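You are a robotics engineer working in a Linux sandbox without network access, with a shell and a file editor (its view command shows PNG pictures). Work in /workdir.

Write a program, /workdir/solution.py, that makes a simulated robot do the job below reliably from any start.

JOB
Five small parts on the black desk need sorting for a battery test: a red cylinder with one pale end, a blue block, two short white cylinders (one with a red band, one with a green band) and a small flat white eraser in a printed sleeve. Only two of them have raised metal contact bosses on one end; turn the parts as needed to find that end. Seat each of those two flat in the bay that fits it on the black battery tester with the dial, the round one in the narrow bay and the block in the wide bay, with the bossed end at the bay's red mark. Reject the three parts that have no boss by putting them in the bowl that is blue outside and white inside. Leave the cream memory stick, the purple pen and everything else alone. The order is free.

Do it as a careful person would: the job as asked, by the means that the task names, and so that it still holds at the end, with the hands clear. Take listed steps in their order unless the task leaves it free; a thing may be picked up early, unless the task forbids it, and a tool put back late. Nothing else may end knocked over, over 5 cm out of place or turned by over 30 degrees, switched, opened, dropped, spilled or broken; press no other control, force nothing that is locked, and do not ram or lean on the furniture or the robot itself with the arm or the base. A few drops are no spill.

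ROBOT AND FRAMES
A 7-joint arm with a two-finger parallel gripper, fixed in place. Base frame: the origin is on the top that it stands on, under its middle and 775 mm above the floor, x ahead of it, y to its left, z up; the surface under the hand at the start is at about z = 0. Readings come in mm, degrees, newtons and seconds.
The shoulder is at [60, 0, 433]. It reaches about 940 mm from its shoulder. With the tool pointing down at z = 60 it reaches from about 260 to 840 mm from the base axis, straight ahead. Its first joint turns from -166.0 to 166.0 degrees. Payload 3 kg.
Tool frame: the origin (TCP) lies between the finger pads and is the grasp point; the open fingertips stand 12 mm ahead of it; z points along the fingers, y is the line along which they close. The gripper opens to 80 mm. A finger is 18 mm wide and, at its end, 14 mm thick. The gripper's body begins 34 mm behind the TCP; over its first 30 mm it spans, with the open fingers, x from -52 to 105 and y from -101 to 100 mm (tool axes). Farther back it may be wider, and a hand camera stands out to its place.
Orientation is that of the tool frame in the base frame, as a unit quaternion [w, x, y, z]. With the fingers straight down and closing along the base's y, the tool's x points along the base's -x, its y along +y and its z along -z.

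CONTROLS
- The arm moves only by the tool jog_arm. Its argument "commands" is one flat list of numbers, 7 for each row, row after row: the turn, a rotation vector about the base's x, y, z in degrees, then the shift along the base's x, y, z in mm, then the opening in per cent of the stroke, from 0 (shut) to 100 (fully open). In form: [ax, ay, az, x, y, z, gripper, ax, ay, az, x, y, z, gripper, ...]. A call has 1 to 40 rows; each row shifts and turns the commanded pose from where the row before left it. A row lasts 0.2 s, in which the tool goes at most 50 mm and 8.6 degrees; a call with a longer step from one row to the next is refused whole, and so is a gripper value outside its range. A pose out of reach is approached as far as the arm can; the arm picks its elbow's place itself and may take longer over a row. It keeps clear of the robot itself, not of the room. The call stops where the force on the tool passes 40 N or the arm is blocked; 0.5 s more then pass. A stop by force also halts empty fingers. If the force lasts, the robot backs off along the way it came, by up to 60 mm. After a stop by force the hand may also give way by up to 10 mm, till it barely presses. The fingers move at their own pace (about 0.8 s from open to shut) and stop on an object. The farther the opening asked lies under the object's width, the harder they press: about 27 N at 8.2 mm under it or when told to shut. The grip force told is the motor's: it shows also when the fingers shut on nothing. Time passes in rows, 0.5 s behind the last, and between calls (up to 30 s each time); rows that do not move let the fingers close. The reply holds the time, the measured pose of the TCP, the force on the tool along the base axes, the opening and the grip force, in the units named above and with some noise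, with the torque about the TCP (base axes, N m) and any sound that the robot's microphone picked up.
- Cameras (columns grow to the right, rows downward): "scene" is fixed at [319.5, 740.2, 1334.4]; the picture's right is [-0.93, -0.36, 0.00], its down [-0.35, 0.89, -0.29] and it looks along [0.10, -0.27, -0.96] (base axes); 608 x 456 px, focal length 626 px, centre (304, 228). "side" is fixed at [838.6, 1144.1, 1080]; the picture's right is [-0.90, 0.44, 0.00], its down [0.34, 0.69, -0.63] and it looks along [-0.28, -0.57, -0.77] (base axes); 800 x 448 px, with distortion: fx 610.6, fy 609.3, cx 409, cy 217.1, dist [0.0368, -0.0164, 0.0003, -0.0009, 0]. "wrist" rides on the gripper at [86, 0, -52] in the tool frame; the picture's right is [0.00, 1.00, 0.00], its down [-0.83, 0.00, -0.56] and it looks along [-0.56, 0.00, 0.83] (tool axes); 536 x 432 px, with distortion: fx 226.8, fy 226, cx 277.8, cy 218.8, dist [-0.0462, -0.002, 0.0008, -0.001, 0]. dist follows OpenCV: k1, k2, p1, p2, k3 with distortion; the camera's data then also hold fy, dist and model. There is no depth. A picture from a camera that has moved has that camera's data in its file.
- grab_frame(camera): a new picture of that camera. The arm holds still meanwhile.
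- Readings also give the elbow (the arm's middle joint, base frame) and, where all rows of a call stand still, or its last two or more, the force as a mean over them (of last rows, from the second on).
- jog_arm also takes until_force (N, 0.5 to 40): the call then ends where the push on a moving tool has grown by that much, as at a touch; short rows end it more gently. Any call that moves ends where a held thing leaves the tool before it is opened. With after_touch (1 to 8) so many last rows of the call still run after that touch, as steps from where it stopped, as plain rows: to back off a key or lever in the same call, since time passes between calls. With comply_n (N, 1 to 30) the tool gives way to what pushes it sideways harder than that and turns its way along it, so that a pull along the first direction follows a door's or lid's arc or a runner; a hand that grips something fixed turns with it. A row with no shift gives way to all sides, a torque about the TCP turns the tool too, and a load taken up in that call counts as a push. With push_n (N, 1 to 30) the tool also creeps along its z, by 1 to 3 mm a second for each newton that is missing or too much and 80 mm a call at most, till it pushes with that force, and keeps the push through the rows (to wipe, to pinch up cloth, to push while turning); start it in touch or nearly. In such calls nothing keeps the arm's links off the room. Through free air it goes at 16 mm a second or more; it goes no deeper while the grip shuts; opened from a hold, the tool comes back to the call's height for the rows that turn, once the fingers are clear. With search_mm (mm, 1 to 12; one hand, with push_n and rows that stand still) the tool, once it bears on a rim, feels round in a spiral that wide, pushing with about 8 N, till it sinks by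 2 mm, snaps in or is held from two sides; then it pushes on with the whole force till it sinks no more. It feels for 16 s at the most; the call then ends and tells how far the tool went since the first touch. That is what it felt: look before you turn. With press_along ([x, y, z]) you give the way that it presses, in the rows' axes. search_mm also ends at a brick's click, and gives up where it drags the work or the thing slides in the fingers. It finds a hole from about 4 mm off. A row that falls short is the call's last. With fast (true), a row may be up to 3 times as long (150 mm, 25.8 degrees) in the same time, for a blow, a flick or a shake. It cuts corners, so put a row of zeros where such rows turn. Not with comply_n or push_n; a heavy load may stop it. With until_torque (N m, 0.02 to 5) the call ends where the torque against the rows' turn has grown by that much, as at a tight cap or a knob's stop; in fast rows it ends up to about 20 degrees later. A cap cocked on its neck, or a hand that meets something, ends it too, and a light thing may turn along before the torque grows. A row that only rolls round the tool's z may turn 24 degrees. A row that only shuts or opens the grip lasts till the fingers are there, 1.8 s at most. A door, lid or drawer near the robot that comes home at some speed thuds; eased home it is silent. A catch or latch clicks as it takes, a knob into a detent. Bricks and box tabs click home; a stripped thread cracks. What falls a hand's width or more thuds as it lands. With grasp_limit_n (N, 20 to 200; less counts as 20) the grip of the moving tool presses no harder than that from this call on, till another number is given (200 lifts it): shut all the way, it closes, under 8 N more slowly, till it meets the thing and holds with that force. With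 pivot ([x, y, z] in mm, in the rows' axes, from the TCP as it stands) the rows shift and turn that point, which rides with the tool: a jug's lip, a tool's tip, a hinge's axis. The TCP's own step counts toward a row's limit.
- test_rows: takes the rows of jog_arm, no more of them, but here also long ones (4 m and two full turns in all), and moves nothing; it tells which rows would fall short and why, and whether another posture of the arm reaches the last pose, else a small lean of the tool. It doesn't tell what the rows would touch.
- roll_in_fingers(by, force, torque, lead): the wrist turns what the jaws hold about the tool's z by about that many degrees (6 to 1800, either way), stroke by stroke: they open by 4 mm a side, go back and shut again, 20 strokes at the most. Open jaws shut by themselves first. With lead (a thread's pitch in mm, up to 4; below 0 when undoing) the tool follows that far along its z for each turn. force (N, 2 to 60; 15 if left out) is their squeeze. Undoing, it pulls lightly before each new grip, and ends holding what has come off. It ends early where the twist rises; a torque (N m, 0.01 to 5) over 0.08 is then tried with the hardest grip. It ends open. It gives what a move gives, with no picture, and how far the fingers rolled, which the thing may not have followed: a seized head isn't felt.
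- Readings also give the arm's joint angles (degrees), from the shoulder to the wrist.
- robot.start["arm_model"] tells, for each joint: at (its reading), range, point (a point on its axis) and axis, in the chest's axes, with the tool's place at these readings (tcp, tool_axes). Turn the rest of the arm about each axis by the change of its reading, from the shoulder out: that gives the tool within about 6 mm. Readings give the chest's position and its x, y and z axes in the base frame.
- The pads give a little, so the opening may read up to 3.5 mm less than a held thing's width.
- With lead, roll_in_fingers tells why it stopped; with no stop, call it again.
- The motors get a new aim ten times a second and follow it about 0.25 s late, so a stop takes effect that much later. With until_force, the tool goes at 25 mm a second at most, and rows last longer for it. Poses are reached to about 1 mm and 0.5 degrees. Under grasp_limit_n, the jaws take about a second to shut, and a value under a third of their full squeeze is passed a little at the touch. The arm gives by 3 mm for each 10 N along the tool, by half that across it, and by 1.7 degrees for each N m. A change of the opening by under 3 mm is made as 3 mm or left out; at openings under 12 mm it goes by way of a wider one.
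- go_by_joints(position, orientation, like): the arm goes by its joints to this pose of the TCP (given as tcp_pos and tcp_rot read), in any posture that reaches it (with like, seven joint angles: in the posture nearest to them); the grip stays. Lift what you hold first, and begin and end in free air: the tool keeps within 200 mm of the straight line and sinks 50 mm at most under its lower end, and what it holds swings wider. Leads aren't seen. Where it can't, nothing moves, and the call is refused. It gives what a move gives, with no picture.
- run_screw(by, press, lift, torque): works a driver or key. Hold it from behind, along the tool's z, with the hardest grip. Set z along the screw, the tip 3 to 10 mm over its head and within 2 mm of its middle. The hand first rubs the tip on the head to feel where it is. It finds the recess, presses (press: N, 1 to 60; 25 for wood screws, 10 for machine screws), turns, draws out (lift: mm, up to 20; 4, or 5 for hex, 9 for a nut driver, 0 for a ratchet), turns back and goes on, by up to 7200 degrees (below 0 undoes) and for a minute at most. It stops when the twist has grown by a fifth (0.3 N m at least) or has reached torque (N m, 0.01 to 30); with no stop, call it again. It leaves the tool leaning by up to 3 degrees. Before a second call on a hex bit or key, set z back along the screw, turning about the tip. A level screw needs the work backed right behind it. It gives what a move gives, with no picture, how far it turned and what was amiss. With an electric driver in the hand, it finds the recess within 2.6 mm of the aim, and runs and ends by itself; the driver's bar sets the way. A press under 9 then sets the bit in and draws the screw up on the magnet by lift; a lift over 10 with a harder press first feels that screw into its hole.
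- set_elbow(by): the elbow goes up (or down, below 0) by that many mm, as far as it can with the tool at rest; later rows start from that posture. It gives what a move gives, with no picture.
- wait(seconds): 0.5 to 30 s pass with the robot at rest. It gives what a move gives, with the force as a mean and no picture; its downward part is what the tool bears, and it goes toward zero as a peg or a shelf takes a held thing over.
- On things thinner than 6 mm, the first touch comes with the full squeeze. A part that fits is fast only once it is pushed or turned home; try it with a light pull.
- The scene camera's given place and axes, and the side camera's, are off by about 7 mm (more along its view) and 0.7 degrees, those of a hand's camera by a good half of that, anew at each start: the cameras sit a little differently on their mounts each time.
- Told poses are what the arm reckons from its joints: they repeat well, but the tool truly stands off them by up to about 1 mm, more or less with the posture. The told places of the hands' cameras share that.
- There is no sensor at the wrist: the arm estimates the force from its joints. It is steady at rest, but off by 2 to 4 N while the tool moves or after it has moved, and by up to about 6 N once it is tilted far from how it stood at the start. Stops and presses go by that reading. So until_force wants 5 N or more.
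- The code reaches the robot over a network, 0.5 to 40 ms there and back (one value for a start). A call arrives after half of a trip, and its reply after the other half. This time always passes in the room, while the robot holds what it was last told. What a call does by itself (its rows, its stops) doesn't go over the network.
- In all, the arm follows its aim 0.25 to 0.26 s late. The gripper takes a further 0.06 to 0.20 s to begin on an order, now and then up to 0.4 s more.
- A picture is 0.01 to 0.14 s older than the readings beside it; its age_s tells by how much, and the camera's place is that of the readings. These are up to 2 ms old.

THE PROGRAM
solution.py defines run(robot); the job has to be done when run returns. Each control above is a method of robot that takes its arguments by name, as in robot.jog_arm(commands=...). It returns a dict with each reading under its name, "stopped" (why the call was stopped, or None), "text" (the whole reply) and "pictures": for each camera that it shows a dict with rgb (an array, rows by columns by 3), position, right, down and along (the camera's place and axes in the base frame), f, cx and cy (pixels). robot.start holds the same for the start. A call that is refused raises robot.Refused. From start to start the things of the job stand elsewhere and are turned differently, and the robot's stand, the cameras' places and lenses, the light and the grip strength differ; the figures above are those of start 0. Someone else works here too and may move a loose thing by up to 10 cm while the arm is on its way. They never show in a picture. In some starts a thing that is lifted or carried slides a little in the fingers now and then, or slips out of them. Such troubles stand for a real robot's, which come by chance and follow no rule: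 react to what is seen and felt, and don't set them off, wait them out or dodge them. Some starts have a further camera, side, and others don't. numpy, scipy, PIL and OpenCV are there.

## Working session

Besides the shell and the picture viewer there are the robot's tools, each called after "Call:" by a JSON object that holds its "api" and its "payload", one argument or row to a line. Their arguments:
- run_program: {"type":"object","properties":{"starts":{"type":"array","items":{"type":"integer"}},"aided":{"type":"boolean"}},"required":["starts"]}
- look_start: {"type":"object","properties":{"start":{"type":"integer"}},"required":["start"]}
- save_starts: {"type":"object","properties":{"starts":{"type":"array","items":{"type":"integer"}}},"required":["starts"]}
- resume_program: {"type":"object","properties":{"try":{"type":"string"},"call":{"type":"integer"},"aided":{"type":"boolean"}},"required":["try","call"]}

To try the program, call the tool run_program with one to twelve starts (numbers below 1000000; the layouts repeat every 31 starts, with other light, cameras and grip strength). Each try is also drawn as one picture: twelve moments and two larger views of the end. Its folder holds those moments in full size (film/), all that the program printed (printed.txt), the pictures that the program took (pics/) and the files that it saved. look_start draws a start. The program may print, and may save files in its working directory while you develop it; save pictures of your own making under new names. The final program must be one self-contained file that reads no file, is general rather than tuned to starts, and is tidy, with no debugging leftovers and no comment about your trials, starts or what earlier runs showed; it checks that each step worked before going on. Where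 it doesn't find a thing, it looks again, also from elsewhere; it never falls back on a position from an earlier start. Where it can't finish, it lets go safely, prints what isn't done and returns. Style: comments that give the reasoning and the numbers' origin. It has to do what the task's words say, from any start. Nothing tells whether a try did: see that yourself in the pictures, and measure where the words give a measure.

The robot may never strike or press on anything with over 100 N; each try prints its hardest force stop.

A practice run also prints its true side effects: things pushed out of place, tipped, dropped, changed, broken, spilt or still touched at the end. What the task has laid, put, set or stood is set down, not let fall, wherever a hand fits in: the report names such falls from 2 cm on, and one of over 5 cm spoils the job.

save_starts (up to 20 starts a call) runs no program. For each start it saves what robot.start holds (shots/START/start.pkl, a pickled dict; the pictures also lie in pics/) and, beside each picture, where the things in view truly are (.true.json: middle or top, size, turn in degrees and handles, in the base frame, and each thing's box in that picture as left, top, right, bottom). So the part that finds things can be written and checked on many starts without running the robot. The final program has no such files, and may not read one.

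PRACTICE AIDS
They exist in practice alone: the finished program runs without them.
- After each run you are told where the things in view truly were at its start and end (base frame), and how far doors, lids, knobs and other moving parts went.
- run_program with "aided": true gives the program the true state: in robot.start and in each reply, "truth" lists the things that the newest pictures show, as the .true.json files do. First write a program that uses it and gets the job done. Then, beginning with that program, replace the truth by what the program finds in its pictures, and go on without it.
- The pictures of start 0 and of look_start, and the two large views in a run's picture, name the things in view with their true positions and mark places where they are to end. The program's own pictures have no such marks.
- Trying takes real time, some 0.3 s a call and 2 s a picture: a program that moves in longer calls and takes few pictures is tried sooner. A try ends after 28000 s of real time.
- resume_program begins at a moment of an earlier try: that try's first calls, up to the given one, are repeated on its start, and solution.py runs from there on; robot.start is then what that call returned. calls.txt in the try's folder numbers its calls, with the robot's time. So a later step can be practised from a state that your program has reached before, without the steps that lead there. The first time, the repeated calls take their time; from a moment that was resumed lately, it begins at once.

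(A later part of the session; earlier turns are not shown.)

```bash
cd /workdir; cat src/60_desk*; cat src/45_motion*
```

```text
# ======================================================================================
# What is known about the desk, and the looking that keeps it up to date.
# ======================================================================================

GRID = np.array([(x, y, 0) for x in (-1, 0, 1) for y in (-1, 0, 1)])
LITTER = 18.0       # the height of the highest thing that lies loose on the desk


class Desk:
    def __init__(self, arm):
        self.arm = arm
        start = arm.robot.start['pictures']
        self.fixed_cameras = [name for name in ('scene', 'side') if name in start]
        self.mount = inv(arm.pose) @ told_pose(start['wrist'])
        self.first_pictures = [Picture(start[name], arm) for name in self.fixed_cameras]
        self.first_pictures.append(Picture(start['wrist'], arm, self.mount))
        self.room = find_room(self.first_pictures, arm.rng)
        self.doubt = 25.0       # how far the furniture may be from where the room's pose puts it
        self.tester = self.bowl = None
        # The rejects come first, so that nothing is carried past parts that are seated. The
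        # eraser has no colour to tell it by, so its match has to be nearly perfect.
        self.parts = [Part('the cylinder with the red band', [fuse_shape('red')], True, 1.5),
                      Part('the cylinder with the green band', [fuse_shape('green')], True, 1.5),
                      Part('the eraser', [eraser_shape(), eraser_shape(on_edge=True)], False, 1.75),
                      Part('the red cylinder', [cell_shape()], True, 1.5, NARROW_BAY),
                      Part('the blue block', [block_shape(), block_shape(on_edge=True)], False, 1.5, WIDE_BAY)]
        # These two look a little like the eraser; they take part in every match so as not to pass for it.
        self.decoys = [stick_shape(), pen_tip_shape()]

    # ---------------------------------------------------------------- what is in the way

    def fixtures(self, doubt=0.0):
        return [*(np.array(furniture(self.room)) + [0, 0, 0, 0, 0, 0, 0, doubt, doubt, 0]), *STAND]

    def bowl_solids(self, margin=0.0):
        return [] if self.bowl is None else [bowl_solid(self.bowl, margin)]

    def tester_solids(self):
        return [] if self.tester is None else tester_solids(self.tester)

    def other_parts(self, part=None):
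        """The solids of the parts that lie on the desk or on the tester, but for the given one."""
        return [other.solid() for other in self.parts if other is not part and other.pose is not None]

    def screens(self):
        """What hides the desk from a camera."""
        return self.fixtures() + self.bowl_solids() + self.tester_solids()[:1]

    def space(self, solids, supports=()):
        arm = self.arm
        return Space(self.fixtures(self.doubt) + solids, arm.width, arm.load, supports, arm.shunned)

    def free_air(self):
        """The space to travel in: above all small things, and above the height of the bowl
        while the place of that or of the tester isn't known."""
        top = BOWL_HEIGHT + 7 if self.bowl is None or self.tester is None else LITTER
        layer = solid(self.room, (-1000, 1500), (-140, 530), (-100, top))
        return self.space([layer] + self.bowl_solids(12) + self.tester_solids() + self.other_parts())

    # ---------------------------------------------------------------- taking pictures

    def picture(self, camera='wrist'):
        data = self.arm.robot.grab_frame(camera=camera)['pictures'][camera]
        picture = Picture(data, self.arm, self.mount if camera == 'wrist' else None)
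        picture.hide(self.screens())
        return picture

    def view(self, spots, distance, **how):
        """A picture of the spots by the hand's camera, or None if it can't get there."""
        for _ in range(2):
            space = self.free_air()
            family, bounds = viewing(self.mount, self.arm.width, spots, self.screens(), distance, **how)
            choice = self.arm.choose(space, family, bounds, 600, hurry=2)
            if choice and self.arm.go(space, choice.posture):
                return self.picture()
        return None

    def overview(self):
        """The desk before the monitor, from the front, so that the monitor's notes show too."""
        front = heading(self.room) - 90
        return self.view(apply(self.room, GRID * [200, 150, 0] + [-180, 85, 0]), 420, side=(front, 30),
                         yaw=(front - 45, front + 45))

    def tester_view(self, **how):
        return self.view(apply(self.tester, GRID * [55, 60, 0] + [0, 0, 46]), 170, **how)

    def sweep(self, around, distance):
        """Yields ever new pictures: the fixed cameras', then the hand's of the nearest stretch
        of desk that it has not yet shown, beginning round a place."""
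        for name in self.fixed_cameras:
            yield self.picture(name)
        x, y = np.mgrid[-620:340:25, -125:510:25].reshape(2, -1)
        unseen = apply(self.room, np.c_[x, y, np.full(len(x), 5)])
        reachable = norm(unseen - SHOULDER[:3, 3], axis=1) < 1100
        unseen = unseen[reachable & (distances(unseen, self.screens()).min(1) > 8)]
        unseen = unseen[np.argsort(norm(unseen - around, axis=1))]
        for _ in range(16):
            if not len(unseen):
                return
            apart = norm(unseen - unseen[0], axis=1)
            patch = unseen[apart < distance / 2][:40]
            picture = self.view(patch, distance, slack=30)
            covered = apart < 30        # these are given up if they can't be seen
            if picture:
                yield picture
                picture.hide(self.screens())
                whole = picture.shows(unseen[:, None] + GRID * 12).all(1)
                covered |= whole & (picture.grain(unseen) < distance / 160)
            unseen = unseen[~covered]

    # ---------------------------------------------------------------- room, tester and bowl

    def get_bearings(self):
        """Find the tester and the bowl, calibrate the hand's camera, and pin down the room."""
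        self.arm.grip(40)
        overview = self.overview()
        pictures = [overview] * bool(overview) + [self.picture(name) for name in self.fixed_cameras]
        self.room = fit_room(pictures + self.first_pictures, self.room, (40, 5), self.arm.rng)
        self.doubt = 15.0
        self.seek_tester(pictures)
        self.seek_bowl(pictures)
        self.calibrate()
        if overview:
            overview.pose = overview.tool @ self.mount
        if not (overview and self.fit_notes(overview)):
            self.fit_notes(self.overview())
        for picture in pictures[::-1]:      # the hand's picture, which tells most, comes last
            self.scan(picture)

    def fit_notes(self, picture):
        """The row of notes on the monitor gives the room's pose to about 2 mm."""
        if picture is None:
            return False
        picture.hide(STAND + self.bowl_solids())
        found = match(picture, NOTES_SHAPE, self.room, slack=20, pixels=200, blurs=(4, 4, 3, 3, 2, 2, 1, 1, 0, 0))
        if found and found.seen > 0.55 and found.quality > 0.6 and found.overlap > 0.6:
            self.room, self.doubt = found.pose, 0.0
        return self.doubt == 0

    def seek_bowl(self, pictures):
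        around = self.room[:3, 3] if self.bowl is None else self.bowl
        self.bowl = None
        for picture in one_after_another(pictures, self.sweep(around, 400)):
            picture.hide(self.screens())
            self.bowl = find_bowl(picture, self.room)
            if self.bowl is not None:
                return
        raise Trouble('the bowl was not found')

    def seek_tester(self, pictures):
        """Find the tester anew, to a few mm."""
        around = (self.room if self.tester is None else self.tester)[:3, 3]
        self.tester = None
        for picture in one_after_another(pictures, self.sweep(around, 400)):
            picture.hide(self.screens())
            self.tester = find_tester(picture, self.room)
            if self.tester is not None:
                return
        raise Trouble('the tester was not found')

    def tester_marks(self, picture):
        """The marks in a close picture, where the tester's pose or the camera's may be 15 mm off."""
        picture.hide(self.fixtures() + self.bowl_solids() + self.other_parts())
        rough = match(picture, TESTER_SHAPE, self.tester, LEVEL_AND_UP, slack=15, blurs=(4, 4, 3, 3, 2, 1, 1, 0, 0))
        return find_marks(picture, rough.pose) if rough and rough.tones else []

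    def calibrate(self):
        """Fit the camera's mount, which is told only to about 4 mm and 0.4 degrees, together with
        the tester's pose. Turning the hand between the views tells the two apart."""
        for _ in range(3):
            front = heading(self.tester) - 90
            views = [self.tester_view(slack=25, yaw=(front + angle - 35, front + angle + 35)) for angle in (0, 90, 180, 270)]
            marks = [mark for picture in views if picture for mark in self.tester_marks(picture)]
            tester, mount, agreeing = fit_marks(marks, self.tester, (30, 30, 10), self.mount, (4, 4, 6) + 3 * (0.007,))
            if agreeing >= max(12, 0.6 * len(marks)):       # 12 marks take two views at least
                self.tester, self.mount = tester, mount
                return
            self.seek_tester([picture for picture in views[::-1] if picture][:1])
        raise Trouble("the tester's marks could not be made out")

    def check_tester(self, picture, covers=()):
        """Whether the marks show the tester still in its place. If so, its pose is trimmed to
        this picture, which also cancels the arm's own error in this posture."""
        picture.hide(self.fixtures() + self.other_parts() + list(covers))
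        tester, _, agreeing = fit_marks(find_marks(picture, self.tester), self.tester, (2, 2, 0.5), self.mount)
        # Beside the robot's stand a single mark may be all that shows; it then has to be spot on.
        still = agreeing >= 2 or (agreeing == 1 and norm((tester - self.tester)[:2, 3]) < 1.5)
        if still:
            self.tester = tester
        return still

    def follow_tester(self):
        """Measure the tester's pose anew; what lies on it has moved along."""
        old = self.tester
        riders = [part for part in self.parts if part.floor and part.pose is not None]
        for _ in range(3):
            picture = self.tester_view()
            marks = self.tester_marks(picture) if picture else []
            tester, _, agreeing = fit_marks(marks, self.tester, (30, 30, 10), self.mount)
            if agreeing >= 3:
                self.tester = tester
                for part in riders:
                    part.pose = tester @ inv(old) @ part.pose
                return
            self.seek_tester([picture] * bool(picture))
        raise Trouble("the tester's marks could not be made out")

    # ---------------------------------------------------------------- the parts

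    def identify(self, picture, spots, floor):
        """Yields (part, match) for each bright spot that is some part rather than anything else."""
        looks = [(part, shape) for part in self.parts for shape in part.shapes[:2 if part.handled else 1]]
        looks += [(None, shape) for shape in self.decoys]
        for spot in spots:
            found = [(part, recognise(picture, shape, spot, floor + shape.size[2] / 2)) for part, shape in looks]
            found = [(part, m) for part, m in found if m and m.tones and m.seen > 0.6]
            part, best = max(found, key=lambda pair: pair[1].score, default=(None, None))
            if part and best.score > part.sure - 0.3:
                yield part, best

    def scan(self, picture):
        """Bring the bowl and the parts' leads up to date with a picture. Returns its (part, match) pairs."""
        picture.hide(self.fixtures())
        bowl = find_bowl(picture, self.room, 0.7)
        if bowl is not None and (picture.grain(bowl) < 2 or norm(bowl - self.bowl) > 25):
            self.bowl = bowl
        picture.hide(self.screens())
        found = list(self.identify(picture, bright_spots(picture, self.room, (-640, 340), (-135, 515), 6, 12, 20), 0))
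        fallen = [part for part in self.parts if part.handled and not part.done and part.pose is not None
                  and norm((part.pose - self.tester)[:2, 3]) < 180]
        if fallen:      # it may lie on the tester
            picture.hide(self.fixtures() + self.bowl_solids())
            spots = bright_spots(picture, self.tester, (-80, 80), (-90, 90), 45, 12, 10)
            found += [(part, m) for part, m in self.identify(picture, spots, NARROW_BAY[2, 3]) if part in fallen]
        for part in self.parts:
            part.leads = [lead for lead in part.leads if not picture.shows(apply(lead.pose, GRID * part.size / 2)).all()
                          or picture.grain(lead.pose[:3, 3]) > 1.3 * max(lead.grain, 1)]
            part.leads += [m for other, m in found if other is part]
            if part.leads and not part.handled:
                part.pose = best_lead(part.leads).pose
        return found

    def locate(self, part):
        """Set the part's pose from a close look at it. Leads are followed up first, each place
        from two sides at most; where there are none, the desk is searched."""
        sweep = self.sweep(apply(self.room, (-130, 130, 0)) if part.pose is None else part.pose[:3, 3], 260)
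        tried = []
        while len(tried) < 10:
            def visits(lead):
                return sum(norm(lead.pose[:3, 3] - place) < 25 for place in tried)

            leads = [lead for lead in part.leads if visits(lead) < 2]
            if leads:
                lead = best_lead(leads)
                part.shape, on_tester = lead.shape, lead.pose[2, 3] > TESTER_TOP
                if self.measure_on_tester(part, lead.pose) if on_tester else self.measure_on_desk(part, lead.pose, visits(lead)):
                    return
                tried.append(lead.pose[:3, 3])
                continue
            picture = next(sweep, None)
            if picture is None:
                break
            self.scan(picture)
        raise Trouble('it was not found')

    def measure_on_desk(self, part, guess, again):
        # The first look is from the end with the bosses; a second from aside, in case of glare.
        side = (heading(guess) + 110 * again, 15 * (part.bay is not None or again))
        picture = self.view(apply(guess, GRID * [25, 15, 0]), 160, side=side)
        if picture is None:
            return False
        found = [m for other, m in self.scan(picture) if other is part and m.pose[2, 3] < TESTER_TOP
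                 and m.score > part.sure and m.seen > 0.9 and m.grain < 1.2]
        if found:
            part.shape, part.pose = best_lead(found)[:2]
            part.floor = 0.0
            picture.hide(self.screens())
            part.clutter = find_clutter(picture, part)
        return bool(found)

    def measure_on_tester(self, part, guess):
        """Here the part's height isn't known, so its two ends are triangulated from both its
        sides, each time against the tester's marks in the same picture."""
        places, points = [], []
        part.pose = None
        for angle in (90, -90, 50, -130):
            picture = self.view(apply(guess, GRID * [45, 45, 0]), 150, side=(heading(guess) + angle, 28), slack=4)
            if picture is None:
                continue
            if not self.check_tester(picture, [part.solid(guess)]):
                old = self.tester
                self.follow_tester()
                guess = self.tester @ inv(old) @ guess
                continue
            picture.hide(self.fixtures() + self.other_parts())
            found = recognise(picture, part.shape, guess @ shift(z=-guess[2, 3]), guess[2, 3])
            if found and found.tones and found.score > part.sure - 0.1:
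                places.append(apply(inv(self.tester), picture.place))
                points.append(apply(inv(self.tester) @ found.pose, part.ends))
            rays = unit(np.reshape(points, (-1, 2, 3)).mean(1) - np.reshape(places, (-1, 3)))
            if len(rays) > 1 and np.ptp(rays @ (inv(self.tester) @ guess)[:3, 1]) > 0.4:
                tail, head = apply(self.tester, triangulate(places, points))
                x, y, z = unit(head - tail)
                part.pose = shift(*(head + tail) / 2) @ turn('z', np.degrees(np.arctan2(y, x))) @ turn('y', -np.degrees(np.arcsin(z)))
                by_bay = distances(part.pose[:3, 3], self.tester_solids()[1:]).min() < part.size[1] / 2 + 20
                part.floor, part.clutter = BAY_WALL if by_bay else TESTER_TOP + 1, []
                return True
        part.pose = guess
        part.leads = [lead for lead in part.leads if lead.pose[2, 3] < TESTER_TOP]
        return False

    def is_seated(self, part):
        """A bay leaves 2 mm of play to each end, and to each side 1.5 mm for the block and 2.3 mm
        for the cylinder. An end on a contact tab lies 7 mm high. The limits add the 1 mm to which
        a part is measured; a cylinder seems 2 mm too high, as its underside is in shade."""
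        error = apply(inv(self.tester @ part.bay) @ part.pose, part.ends) - part.ends - (0, 0, part.size[2] / 2)
        limits = (4, 3.4, 4.5) if part.round else (4, 2.3, 2.5)
        return part.shape is part.shapes[0] and (np.abs(error) < limits).all() and np.ptp(error[:, 2]) < 3


def best_lead(leads):
    return max(leads, key=lambda lead: lead.score - 0.1 * lead.grain)
# ======================================================================================
# Moving the arm.
# ======================================================================================

LEAST_GAP = 2.0     # the room is known to about this much


class Trouble(Exception):
    """A step did not work; the caller tries again or gives it up."""


class Arm:
    """The robot's controls, its latest readings, and what the fingers hold."""

    def __init__(self, robot):
        self.robot = robot
        self.rng = np.random.default_rng(1)
        self.note(robot.start)
        self.asked = self.width     # the opening last asked for, in mm
        self.load = None            # the outline of the held part in the tool frame
        self.shunned = []

    def note(self, reply):
        self.q = np.array(reply['joint angles'], float)
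        self.pose = shift(*reply['tcp_pos'])
        self.pose[:3, :3] = Rotation.from_quat(np.roll(reply['tcp_rot'], -1)).as_matrix()
        self.width = float(reply['width'])
        return reply

    def rows(self, target, step):
        """Rows that lead straight to the target, `step` mm or 4 degrees at a time."""
        twist = np.degrees(Rotation.from_matrix(target[:3, :3] @ self.pose[:3, :3].T).as_rotvec())
        way = target[:3, 3] - self.pose[:3, 3]
        count = int(np.clip(np.ceil(max(norm(way) / step, norm(twist) / 4)), 1, 40))
        return [float(v) for v in (*twist / count, *way / count, self.asked / 0.8)] * count

    def can_jog(self, target):
        return 'fall short' not in self.robot.test_rows(commands=self.rows(target, 10))['text']

    def jog(self, target, step=10, feel=None):
        """Go straight to a pose nearby; with `feel`, stop at a touch of that many newtons.
        Returns how many mm are missing."""
        options = {'until_force': feel} if feel else {}
        self.note(self.robot.jog_arm(commands=self.rows(target, step), **options))
        return norm(self.pose[:3, 3] - target[:3, 3])

    def grip(self, opening):
        self.asked = float(np.clip(opening, 0, 80))
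        self.note(self.robot.jog_arm(commands=[0, 0, 0, 0, 0, 0, self.asked / 0.8]))

    def check_load(self):
        """The fingers are told to shut, so they meet as soon as the part is gone."""
        if self.load is not None and self.width < 2.5:
            self.load = None
            raise Trouble('it slipped out of the fingers')

    def step_to(self, q):
        """Go straight to a posture nearby; one that can't be had is shunned from then on."""
        T = tool_pose(q)
        orientation = np.roll(Rotation.from_matrix(T[:3, :3]).as_quat(), 1)
        try:
            failed = self.note(self.robot.go_by_joints(position=T[:3, 3].tolist(), orientation=orientation.tolist(),
                                                       like=q.tolist()))['stopped']
        except self.robot.Refused:
            failed = True
        self.check_load()
        if failed:
            self.shunned.append(q)
        return not failed

    def go(self, space, goal):
        """Go to a posture on a planned path, in pieces short enough for the robot to take
        each as a straight line of its joints. Returns whether it got there."""
        for _ in range(3):
            lead = way_out(space, self.q, self.rng)
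            path = plan_path(space, lead[-1], goal, self.rng)
            if path is None:
                break
            path = lead[:-1] + path
            if all(self.step_to(q) for a, b in zip(path, path[1:]) for q in between(a, b, 330)[1:]):
                return True
            if travel(self.shunned[-1], goal) < 60:
                break
        return False

    def choose(self, space, family, bounds, samples, hurry=1.0):
        """The best Choice that leaves a gap. The search is random, so in a tight spot it is repeated."""
        choices = []
        for _ in range(4):
            choice = choose_posture(space, family, bounds, self.q, self.rng, samples, hurry)
            if choice and choice.gap > LEAST_GAP:
                choices.append(choice)
                if choice.gap > 14:
                    break
        return max(choices, key=lambda choice: choice.score, default=None)
```

```bash
cd /workdir; cat src/35_grasp* src/30_plan*
```

```text
# ======================================================================================
# The parts, the tester and the bowl, and the ways to hold a part and to put it down.
# ======================================================================================

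class Part:
    """One of the five parts. Its pose has x along its length, towards the bosses if any."""

    def __init__(self, name, shapes, is_round, sure, bay=None):
        self.name, self.round, self.bay = name, is_round, bay
        self.shapes = shapes    # how it looks lying flat, and on its edge if it can land so
        self.shape = shapes[0]
        self.sure = sure        # the score of a close match that proves it
        self.pose = None        # where it was last known to be
        self.leads = []         # matches in the pictures so far that may be this part
        self.floor = 0.0        # the height that the fingertips have to stay above beside it
        self.clutter = []       # small solids round it that the fingers should miss
        self.snags = []         # the same, where the fingers came down on something unseen
        self.unseen = 0         # how often in a row it did not show from the pose before the grasp
        self.handled = self.done = False

    @property
    def size(self):
        return self.shape.size

    @property
    def ends(self):
        return np.array([(-0.5, 0, 0), (0.5, 0, 0)]) * self.size

    def expect(self, pose, score=2.0):
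        """Add a lead that comes from no picture, but from where the part should be."""
        self.pose = pose
        self.leads.append(Match(self.shape, pose, score, 0.0, True, 1.0, 1.0))

    def outline(self, T):
        """Spheres that stand for the part at pose T: (centres, radius)."""
        radius = self.size.min() / 2
        reach = self.size / 2 - radius
        spots = np.array([(x, y, z) for x in (-1, -0.5, 0, 0.5, 1) for y, z in ((-1, -1), (1, 1))]) * reach
        return apply(T, spots), radius + (0 if self.round else 1.5)

    def solid(self, T=None):
        length, width, height = self.size / 2
        T = self.pose if T is None else T
        return solid(level(*T[:2, 3], heading(T), T[2, 3]), (-length, length), (-width, width), (-height, height))


# The tester's frame: origin under its middle, x to the right, y towards the dial. The red
# marks are at the bays' -y ends. All measures are from close pictures of it.
NARROW_BAY, WIDE_BAY = level(-40, -26, -90, 39), level(32, -26, -90, 39)     # floors; x points at the mark
TESTER_TOP, BAY_WALL = 34.0, 42.0
BOWL_RADIUS, BOWL_HEIGHT, BOWL_FLOOR = 75.0, 68.0, 7.5
TIP_GAP = 1.3       # the tool stands up to 1 mm off its told pose, so the fingertips stop this short


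def tester_solids(T):
    """The case, the dial and button, and the two bays up to their contact tabs."""
    return [solid(T, (-75, 75), (-85, 85), (0, TESTER_TOP + 1)), solid(T, (-68, 60), (32, 82), (0, 43)),
            solid(T @ NARROW_BAY, (-30, 30), (-12, 12), (-7, 7)), solid(T @ WIDE_BAY, (-30, 30), (-19, 19), (-7, 7))]


def bowl_solid(centre, margin=0.0, hollow=False):
    return solid(shift(*centre), (0, 0), (0, 0), (0, BOWL_HEIGHT + margin), BOWL_RADIUS + margin, hollow)


def tip_height(tools, opening):
    """The height of the fingers' lowest corner; a finger ends 18 mm wide and 14 mm thick."""
    up = tools[..., 2, :]
    return up[..., 3] + FINGERTIP * up[..., 2] - 9 * np.abs(up[..., 0]) - (opening / 2 + 14) * np.abs(up[..., 1])


def span(part, skew):
    """How wide the part is between the pads when they are turned by `skew` from its sides."""
    length, width, _ = part.size
    s, c = np.abs(sin(skew)), np.abs(cos(skew))
    return np.minimum((24 * s + width) / np.maximum(c, 1e-3), length * s + width * c)


def approach(part, grasp):
    """The grasp with the poses before it, the first with the fingertips 32 mm higher, which
    is above anything that lies flat. Backing off along the fingers also works under an
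    overhang; on the tester the way is straight up, because of the bays' contact tabs."""
    back = 32 / np.maximum(-grasp[:, 2, 2], 0.6)
    return np.stack([shift(z=32 * share) @ grasp if part.floor else grasp @ shift(z=-back * share)
                     for share in (1, 0.5, 0)], 1)


def clutter_merit(part, grasp, opening):
    """A cost for fingers that come down on clutter or close on it. It is limited, as the
    clutter may be no more than a glint or the desk's stitching."""
    if not part.clutter + part.snags:
        return 0.0
    space = Space(part.clutter + part.snags)
    gap = np.minimum(space.hand_clearance(grasp, opening), space.hand_clearance(grasp, opening - 7))
    return 0.7 * np.clip(gap - 10, -35, 0)


def any_grasp(part):
    """(family, bounds) of the ways to lift a part whose turn does not matter: by its sides,
    by its ends, or in between, where it either swings into line or is held by its corners."""
    length = part.size[0]

    def family(x):
        yaw, pitch, roll, along, spare = x.T
        skew = np.abs(wrap(yaw, 180))
        along = along * (length / 2 - 9) * np.clip(1 - skew / 40, 0, 1)
        opening = np.minimum(span(part, skew) + 2 * spare, 80)
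        tool = hand_down(yaw, pitch, roll) @ shift(z=-FINGERTIP)
        contact = 5 * sin(pitch)        # a leaning pad meets the part with its lower corner
        grasp = part.pose @ shift(along + contact * cos(yaw), contact * sin(yaw)) @ tool
        grasp = shift(z=part.floor + TIP_GAP - tip_height(grasp, opening)) @ grasp
        awkward = np.minimum(0.004 * skew ** 2, 2 + 0.03 * (90 - skew) ** 2)
        merit = -np.minimum(awkward, 25 if part.round else 12) - 0.003 * pitch ** 2 - 0.2 * roll ** 2 - 0.02 * along ** 2
        return approach(part, grasp), opening, merit - 0.8 * (7 - spare) ** 2 + clutter_merit(part, grasp, opening)

    return family, [(-180, 180), (-35, 50), (-6, 6), (-1, 1), (3.5, 7)]


def side_hold(part, flip, pitch, along, depth):
    """The tool in the part's frame when the pads lie on its sides and reach `depth` under its top."""
    rise = part.size[2] / 2 - depth + 9 * np.abs(sin(pitch))
    return shift(along + 5 * sin(pitch) * cos(flip), 0, rise) @ hand_down(flip, pitch) @ shift(z=-FINGERTIP)


def hold_merit(part, pitch, along, depth):
    """A cylinder needs the pads past its axis; the block is safe with 8 mm of its height. At
    a negative pitch the camera sees the held part end on, and can't tell whether it slid."""
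    short = np.maximum(11 - depth, 0) * 2 if part.round else np.maximum(8 - depth, 0)
    return -0.003 * pitch ** 2 - 0.02 * np.maximum(5 - pitch, 0) ** 2 - 0.02 * along ** 2 - 0.6 * short ** 2


def side_grasp(part, hold, along, skew, roll):
    """(poses, opening, merit) for getting that hold where the part lies. The hand may come
    skew to it, as the closing pads swing it into line while both their edges meet its sides."""
    length, width, _ = part.size
    roll = roll * part.round
    opening = span(part, skew) + 11
    grasp = part.pose @ shift(along) @ turn('z', skew) @ turn('x', roll) @ shift(-along) @ hold
    too_low = np.maximum(part.floor + TIP_GAP - tip_height(grasp, opening), 0)
    overhang = np.maximum(11 + width / 2 * np.abs(sin(skew)) - (length / 2 - np.abs(along)) * cos(skew), 0)
    merit = -0.004 * skew ** 2 - 0.03 * roll ** 2 - 30 * too_low - overhang * np.minimum(np.abs(skew) / 5, 4)
    return approach(part, shift(z=too_low) @ grasp), opening, merit + clutter_merit(part, grasp, opening)


def toppling(part):
    """(family, bounds) for laying the block flat from its edge. It is taken by its ends and
    turned 60 degrees about a lower edge, well past the 33 from which it tips by itself. The
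    poses are three for taking it and three for letting go."""
    length, width, height = part.size

    def family(x):
        side, pitch = np.sign(x[:, 0]), x[:, 1]
        grasp = part.pose @ shift(z=4) @ hand_down(90 * side, pitch)
        edge = part.pose @ shift(0, -side * width / 2, -height / 2)
        turned = edge @ turn('x', 60 * side) @ inv(edge) @ grasp
        opening = np.full(len(x), length + 12)
        turned = shift(z=np.maximum(part.floor + TIP_GAP - tip_height(turned, opening), 0)) @ turned
        poses = np.concatenate([approach(part, grasp), approach(part, turned)], 1)
        return poses, opening, clutter_merit(part, grasp, opening) + clutter_merit(part, turned, opening)

    return family, [(-1, 1), (-25, -5)]


SKEW_AND_LEAN = [(-50, 50), (-12, 12)]


def seat_bounds(part):
    return [(-30, 30) if part.round else (-12, 12), (-12, 12), (-20, 20), (-20, 20)]


def seating(part, bay, hold, roll, tail, dx=0.0, dy=0.0):
    """(poses, opening, merit) for letting go of the part in its bay. Where the hand has no
    room, the part is let go with one lower edge in place and the other a few mm up. It comes
    from (dx, dy) aside to just above the contact tabs, as the robot's stand may overhang."""
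    length, width, height = part.size / 2
    roll, tail = np.broadcast_arrays(roll, tail)
    edge = shift(np.sign(tail) * length, 0 if part.round else -np.sign(roll) * width, 0)
    if part.round:
        rest = edge @ turn('y', tail) @ inv(edge) @ shift(z=height) @ turn('x', roll)
    else:
        rest = edge @ turn('y', tail) @ turn('x', roll) @ inv(edge) @ shift(z=height)
    opening = np.full(roll.shape, part.size[1] + 6)
    tool = bay @ rest @ hold
    lift = np.maximum(BAY_WALL + TIP_GAP - tip_height(tool, opening), 0.5)
    fall = rest[:, 2, 3] - height + lift
    poses = np.stack([shift(dx, dy, lift + 22) @ tool, shift(z=lift + 9) @ tool, shift(z=lift) @ tool], 1)
    return poses, opening, -1.6 * fall - 0.25 * fall ** 2 - 0.012 * roll ** 2 - 0.01 * (dx ** 2 + dy ** 2)


def laying(bowl, opening):
    """(family, bounds) of the ways to let go in the bowl. The gripper's body is wider than the
    bowl, so the fingertips get down to 46 mm under the rim at best, 15 mm over the floor."""
    def family(x):
        yaw, pitch, roll, dx, dy, up = x.T
        tool = shift(*bowl) @ shift(dx, dy, BOWL_HEIGHT - 43 + up) @ hand_down(yaw, pitch, roll) @ shift(z=-FINGERTIP)
        merit = -2 * up - 0.01 * (dx ** 2 + dy ** 2) - 0.003 * pitch ** 2
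        return np.stack([shift(z=rise) @ tool for rise in (60, 30, 0)], 1), np.full(len(x), opening), merit

    return family, [(-180, 180), (-40, 40), (-15, 15), (-25, 25), (-25, 25), (0, 25)]
# ======================================================================================
# Planning: postures and joint paths that keep clear of a list of solids.
# ======================================================================================

MOVING = np.flatnonzero(SPHERE_LINK >= 2)       # the first two links never leave the stand
NEAR_BASE = np.flatnonzero(SPHERE_LINK <= 1)
NEAR_HAND = np.flatnonzero(SPHERE_LINK >= 4)
HAND = np.flatnonzero(SPHERE_LINK == 7)
WRIST = np.array(chain(7, (0, 0, -129), (0, 0, -249), 5, 50))
# About how far a degree of each joint carries the parts beyond it, in mm.
JOINT_REACH = np.array([9, 9, 6, 7, 4, 4, 2.0])
PLENTY = 40.0       # larger gaps than this all count alike


class Space:
    """The room as the arm meets it. The fingers and the load may come right up to the
    `supports`; `load` is (points in the tool frame, radius) of a held part; `shunned` are
    postures that the robot refused or did not get to."""

    def __init__(self, solids, opening=0.0, load=None, supports=(), shunned=()):
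        self.solids = np.array([*solids, *supports], np.float32)
        self.support = np.arange(len(self.solids)) >= len(solids)
        self.opening, self.load, self.shunned = opening, load, shunned

    def least_gap(self, centres, radius, weight, finger, tools):
        if self.load is not None:
            count = len(self.load[0])
            centres = np.concatenate([centres, apply(tools, self.load[0])], 1)
            radius, weight = np.r_[radius, [self.load[1]] * count], np.r_[weight, [4.0] * count]
            finger = np.r_[finger, [True] * count]
        gaps = np.full(centres.shape[:2], PLENTY)
        top = self.solids[:, 2] + self.solids[:, 7]
        for low, high in ((-np.inf, 25), (25, 125), (125, np.inf)):     # low things meet few spheres
            band = (top > low) & (top <= high)
            if band.any():
                i, k = np.nonzero(centres[..., 2] - radius - PLENTY / weight < top[band].max())
                far = distances(centres[i, k], self.solids[band])
                far[finger[k, None] & self.support[band]] = np.inf
                gaps[i, k] = np.minimum(gaps[i, k], (far.min(1) - radius[k]) * weight[k])
        return gaps.min(1)

    def clearance(self, q, opening=None):
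        """The smallest weighted gap of each posture, to the room and to the arm itself."""
        q = np.atleast_2d(q)
        frames = link_frames(q)
        centres, radius = sphere_centres(frames, self.opening if opening is None else opening), SPHERES[:, 4]
        least = self.least_gap(centres[:, MOVING], radius[MOVING], SPHERE_WEIGHT[MOVING],
                               SPHERE_SIDE[MOVING] != 0, frames[:, 7])
        a, b = centres[:, NEAR_HAND], centres[:, NEAR_BASE]
        square = (a * a).sum(2)[:, :, None] + (b * b).sum(2)[:, None] - 2 * a @ b.transpose(0, 2, 1)
        own = np.sqrt(np.maximum(square, 0)) - radius[NEAR_HAND, None] - radius[NEAR_BASE]
        return np.min([least, own.min((1, 2)), *(travel(q, other) / 2 - 20 for other in self.shunned)], 0)

    def hand_clearance(self, tools, opening=None):
        """The same for what is rigid with the hand, at tool poses: a cheap first sieve."""
        offsets = sphere_offsets(self.opening if opening is None else opening)[..., HAND, :]
        centres = np.concatenate([apply(tools, offsets), apply(tools, WRIST[:, 1:4])], 1)
        return self.least_gap(centres, np.r_[SPHERES[HAND, 4], WRIST[:, 4]], np.r_[SPHERE_WEIGHT[HAND], [1.0] * 5],
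                              np.r_[SPHERE_SIDE[HAND] != 0, [False] * 5], tools)

    def slip_risk(self, places):
        """How bad it would be to lose the load at these places: it should not fall far, nor
        land on top of something, nor beside the desk."""
        foot = places * [1, 1, 0]
        on_top = distances(foot + [0, 0, 33], self.solids).min(1) < 14
        beside = distances(foot - [0, 0, 50], self.solids).min(1) > -40
        return np.maximum(places[:, 2] - 60, 0) / 30 + 2 * on_top + 6 * beside


def travel(a, b):
    return norm((np.asarray(a) - b) * JOINT_REACH, axis=-1)


def between(a, b, spacing=14.0):
    return np.linspace(a, b, int(travel(a, b) / spacing) + 2)


def connect(space, start, goal, margin, rng, tries):
    """Two random trees grown towards each other (RRT-Connect); a list of postures or None."""
    def grow(tree, target, longest):
        nodes, parents = tree
        near = int(np.argmin(travel(np.array(nodes), target)))
        way = between(nodes[near], target)[1:]
        free = 0
        while free < min(len(way), longest):
            ok = space.clearance(way[free:free + 12]) >= margin
            free += len(ok) if ok.all() else int(np.argmin(ok))
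            if not ok.all():
                break
        if free:
            nodes.append(way[free - 1])
            parents.append(near)
        return free > 0, free == len(way)

    def branch(tree):
        path, i = [], len(tree[0]) - 1
        while i >= 0:
            path.append(tree[0][i])
            i = tree[1][i]
        return path

    trees = [([start], [-1]), ([goal], [-1])]
    for i in range(tries):
        this, other = trees[i % 2], trees[1 - i % 2]
        # Samples round the trees' own nodes find the way out of a narrow place sooner.
        around = this[0][rng.integers(len(this[0]))]
        spread = rng.choice([60, 150, 400]) / JOINT_REACH
        sample = np.clip(around + rng.normal(size=7) * spread, JOINT_LOW + 2, JOINT_HIGH - 2)
        if grow(this, sample, 24)[0] and grow(other, this[0][-1], 1000)[1]:
            return branch(trees[0])[::-1] + branch(trees[1])[1:]
    return None


def way_out(space, start, rng):
    """From a tight place: the postures of a few short steps, each of which only widens the gap."""
    way = [start]
    while len(way) < 5 and space.clearance(way[-1])[0] < 8:
        step = np.zeros(7)
        for spread in (1.0, 0.5, 0.25):
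            steps = unit(step + spread * unit(rng.normal(size=(150, 7))))
            trials = way[-1] + np.linspace(0, 45, 5)[:, None, None] * steps / JOINT_REACH
            trials = np.clip(trials, JOINT_LOW + 2, JOINT_HIGH - 2)
            gains = np.diff(space.clearance(trials.reshape(-1, 7)).reshape(5, -1), axis=0)
            score = gains.sum(0) + 5 * np.minimum(gains, 0).sum(0)
            step = steps[np.argmax(score)]
        if score.max() < 2:
            break
        way.append(trials[-1, np.argmax(score)])
    return way


def plan_path(space, start, goal, rng):
    """A short joint path with room to spare, as a list of postures, or None."""
    ends = space.clearance([start, goal]).min()
    wanted = 30.0

    def cost(a, b):
        way = between(a, b)
        gaps = space.clearance(way)
        price = 1 + 12 * np.maximum(1 - gaps / wanted, 0) ** 2
        if space.load is not None:
            price += space.slip_risk(link_frames(way)[:, 7, :3, 3])
        return np.inf if gaps.min() < margin else 25 + travel(a, b) * price.mean()

    if space.clearance(between(start, goal)).min() >= min(wanted, ends - 0.5) and travel(start, goal) < 300:
        return [start, goal]
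    for share, tries in ((1.0, 1500), (0.6, 3000), (0.35, 5000)):
        margin = min(20 * share, ends - 1)
        path = [start, goal] if np.isfinite(cost(start, goal)) else connect(space, start, goal, margin, rng, tries)
        if path:
            break
    else:
        return None
    # Random improvement: drop a corner, move one, or bend a straight piece.
    costs = [cost(a, b) for a, b in zip(path, path[1:])]
    for _ in range((150 + 40 * min(len(path), 12)) * (1 if space.load is None else 3)):
        i = rng.integers(len(path) - 1)
        j = min(i + rng.integers(1, 4), len(path) - 1)
        if j > i + 1 and rng.random() < 0.3:
            piece = [path[i], path[j]]
        else:
            middle = path[i + 1] + rng.random() * 0.5 * ((path[i] + path[j]) / 2 - path[i + 1])
            if j == i + 1:
                middle = path[i] + rng.uniform(0.1, 0.9) * (path[j] - path[i])
            middle = middle + rng.normal(size=7) * rng.choice([6, 20, 45]) / JOINT_REACH
            piece = [path[i], np.clip(middle, JOINT_LOW + 2, JOINT_HIGH - 2), path[j]]
        new = [cost(a, b) for a, b in zip(piece, piece[1:])]
        if sum(new) < sum(costs[i:j]):
            path[i:j + 1], costs[i:j] = piece, new
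    return path


Choice = namedtuple('Choice', 'score gap posture poses opening x')


def worth(gap):
    """What a weighted gap is worth: no more beyond 25, and under 10 each step counts threefold."""
    return np.minimum(gap, 25) + 2 * np.minimum(gap - 10, 0)


def choose_posture(space, family, bounds, q_now, rng, samples=1500, hurry=1.0):
    """The best way to do something that leaves some freedom, as a Choice, or None.

    `family(x)` turns rows of free parameters within `bounds` into (poses, opening, merit): for
    each row the tool poses that the hand passes by straight jogs, the fingers' opening, and how
    well that row suits the purpose. To the merit come the clearance, the distance from the
    joints' ends and a little for a short way. Random rows are bred for a few generations,
    first for the hand alone, which is cheap, then for the whole arm."""
    low, high = np.array(bounds, float).T

    def mutate(x, spread):
        return np.clip(x + rng.normal(size=x.shape) * (high - low) * spread * rng.random((len(x), 1)), low, high)

    def rate_hand(x):
        poses, opening, merit = family(x)
        return merit + worth(np.minimum(*(space.hand_clearance(poses[:, k], opening) for k in (0, -1))))

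    def rate_arm(x, seeds):
        first, ok = solve_postures(family(x)[0][:, 0], seeds)
        x, first = x[ok], first[ok]
        if not len(x):
            return x, first, np.zeros(0), np.zeros(0)
        poses, opening, merit = family(x)
        q, gap, slack = first, np.full(len(x), np.inf), np.full(len(x), np.inf)
        for k in range(poses.shape[1]):
            q, ok = solve_postures(poses[:, k], q, 8)
            gap = np.minimum(gap, np.where(ok, space.clearance(q, opening), -99))
            slack = np.minimum(slack, np.minimum(q - JOINT_LOW, JOINT_HIGH - q).min(1))
        # With joint 6 near 0 the wrist is stretched, and a small jog swings joints 5 and 7 far.
        score = (merit + worth(gap) + 2 * np.minimum(slack - 6, 0) - 0.3 * np.maximum(8 - np.abs(first[:, 5]), 0)
                 - hurry * travel(first, q_now) / 120)
        return x, first, score, gap

    x = rng.uniform(low, high, (samples, len(low)))
    score = rate_hand(x)
    x, score = x[np.argsort(-score)[:150]], np.sort(score)[::-1][:150]
    for spread in (0.15, 0.1, 0.1, 0.05):       # each row improves on its own, so they stay varied
        trial = mutate(x, spread)
        new = rate_hand(trial)
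        x[new > score], score = trial[new > score], np.maximum(new, score)
    x = np.repeat(x, 6, 0)
    seeds = rng.uniform(JOINT_LOW, JOINT_HIGH, (len(x), 7))
    seeds[::6] = q_now
    pool = rate_arm(x, seeds)
    if not len(pool[0]):
        return None
    for keep, spread in ((80, 0.12), (60, 0.1), (40, 0.08), (30, 0.06), (20, 0.04), (20, 0.03), (10, 0.02), (10, 0.01)):
        pool = [a[np.argsort(-pool[2])[:keep]] for a in pool]
        x, seeds = (np.repeat(a, 240 // keep, 0) for a in pool[:2])
        young = rate_arm(mutate(x, spread), seeds + rng.normal(size=seeds.shape) * 150 * spread)
        pool = [np.concatenate(pair) for pair in zip(pool, young)]
    x, q, score, gap = (a[np.argmax(pool[2])] for a in pool)
    poses, opening, _ = family(x[None])
    return Choice(score, gap, q, poses[0], float(np.ravel(opening)[0]), x)
```

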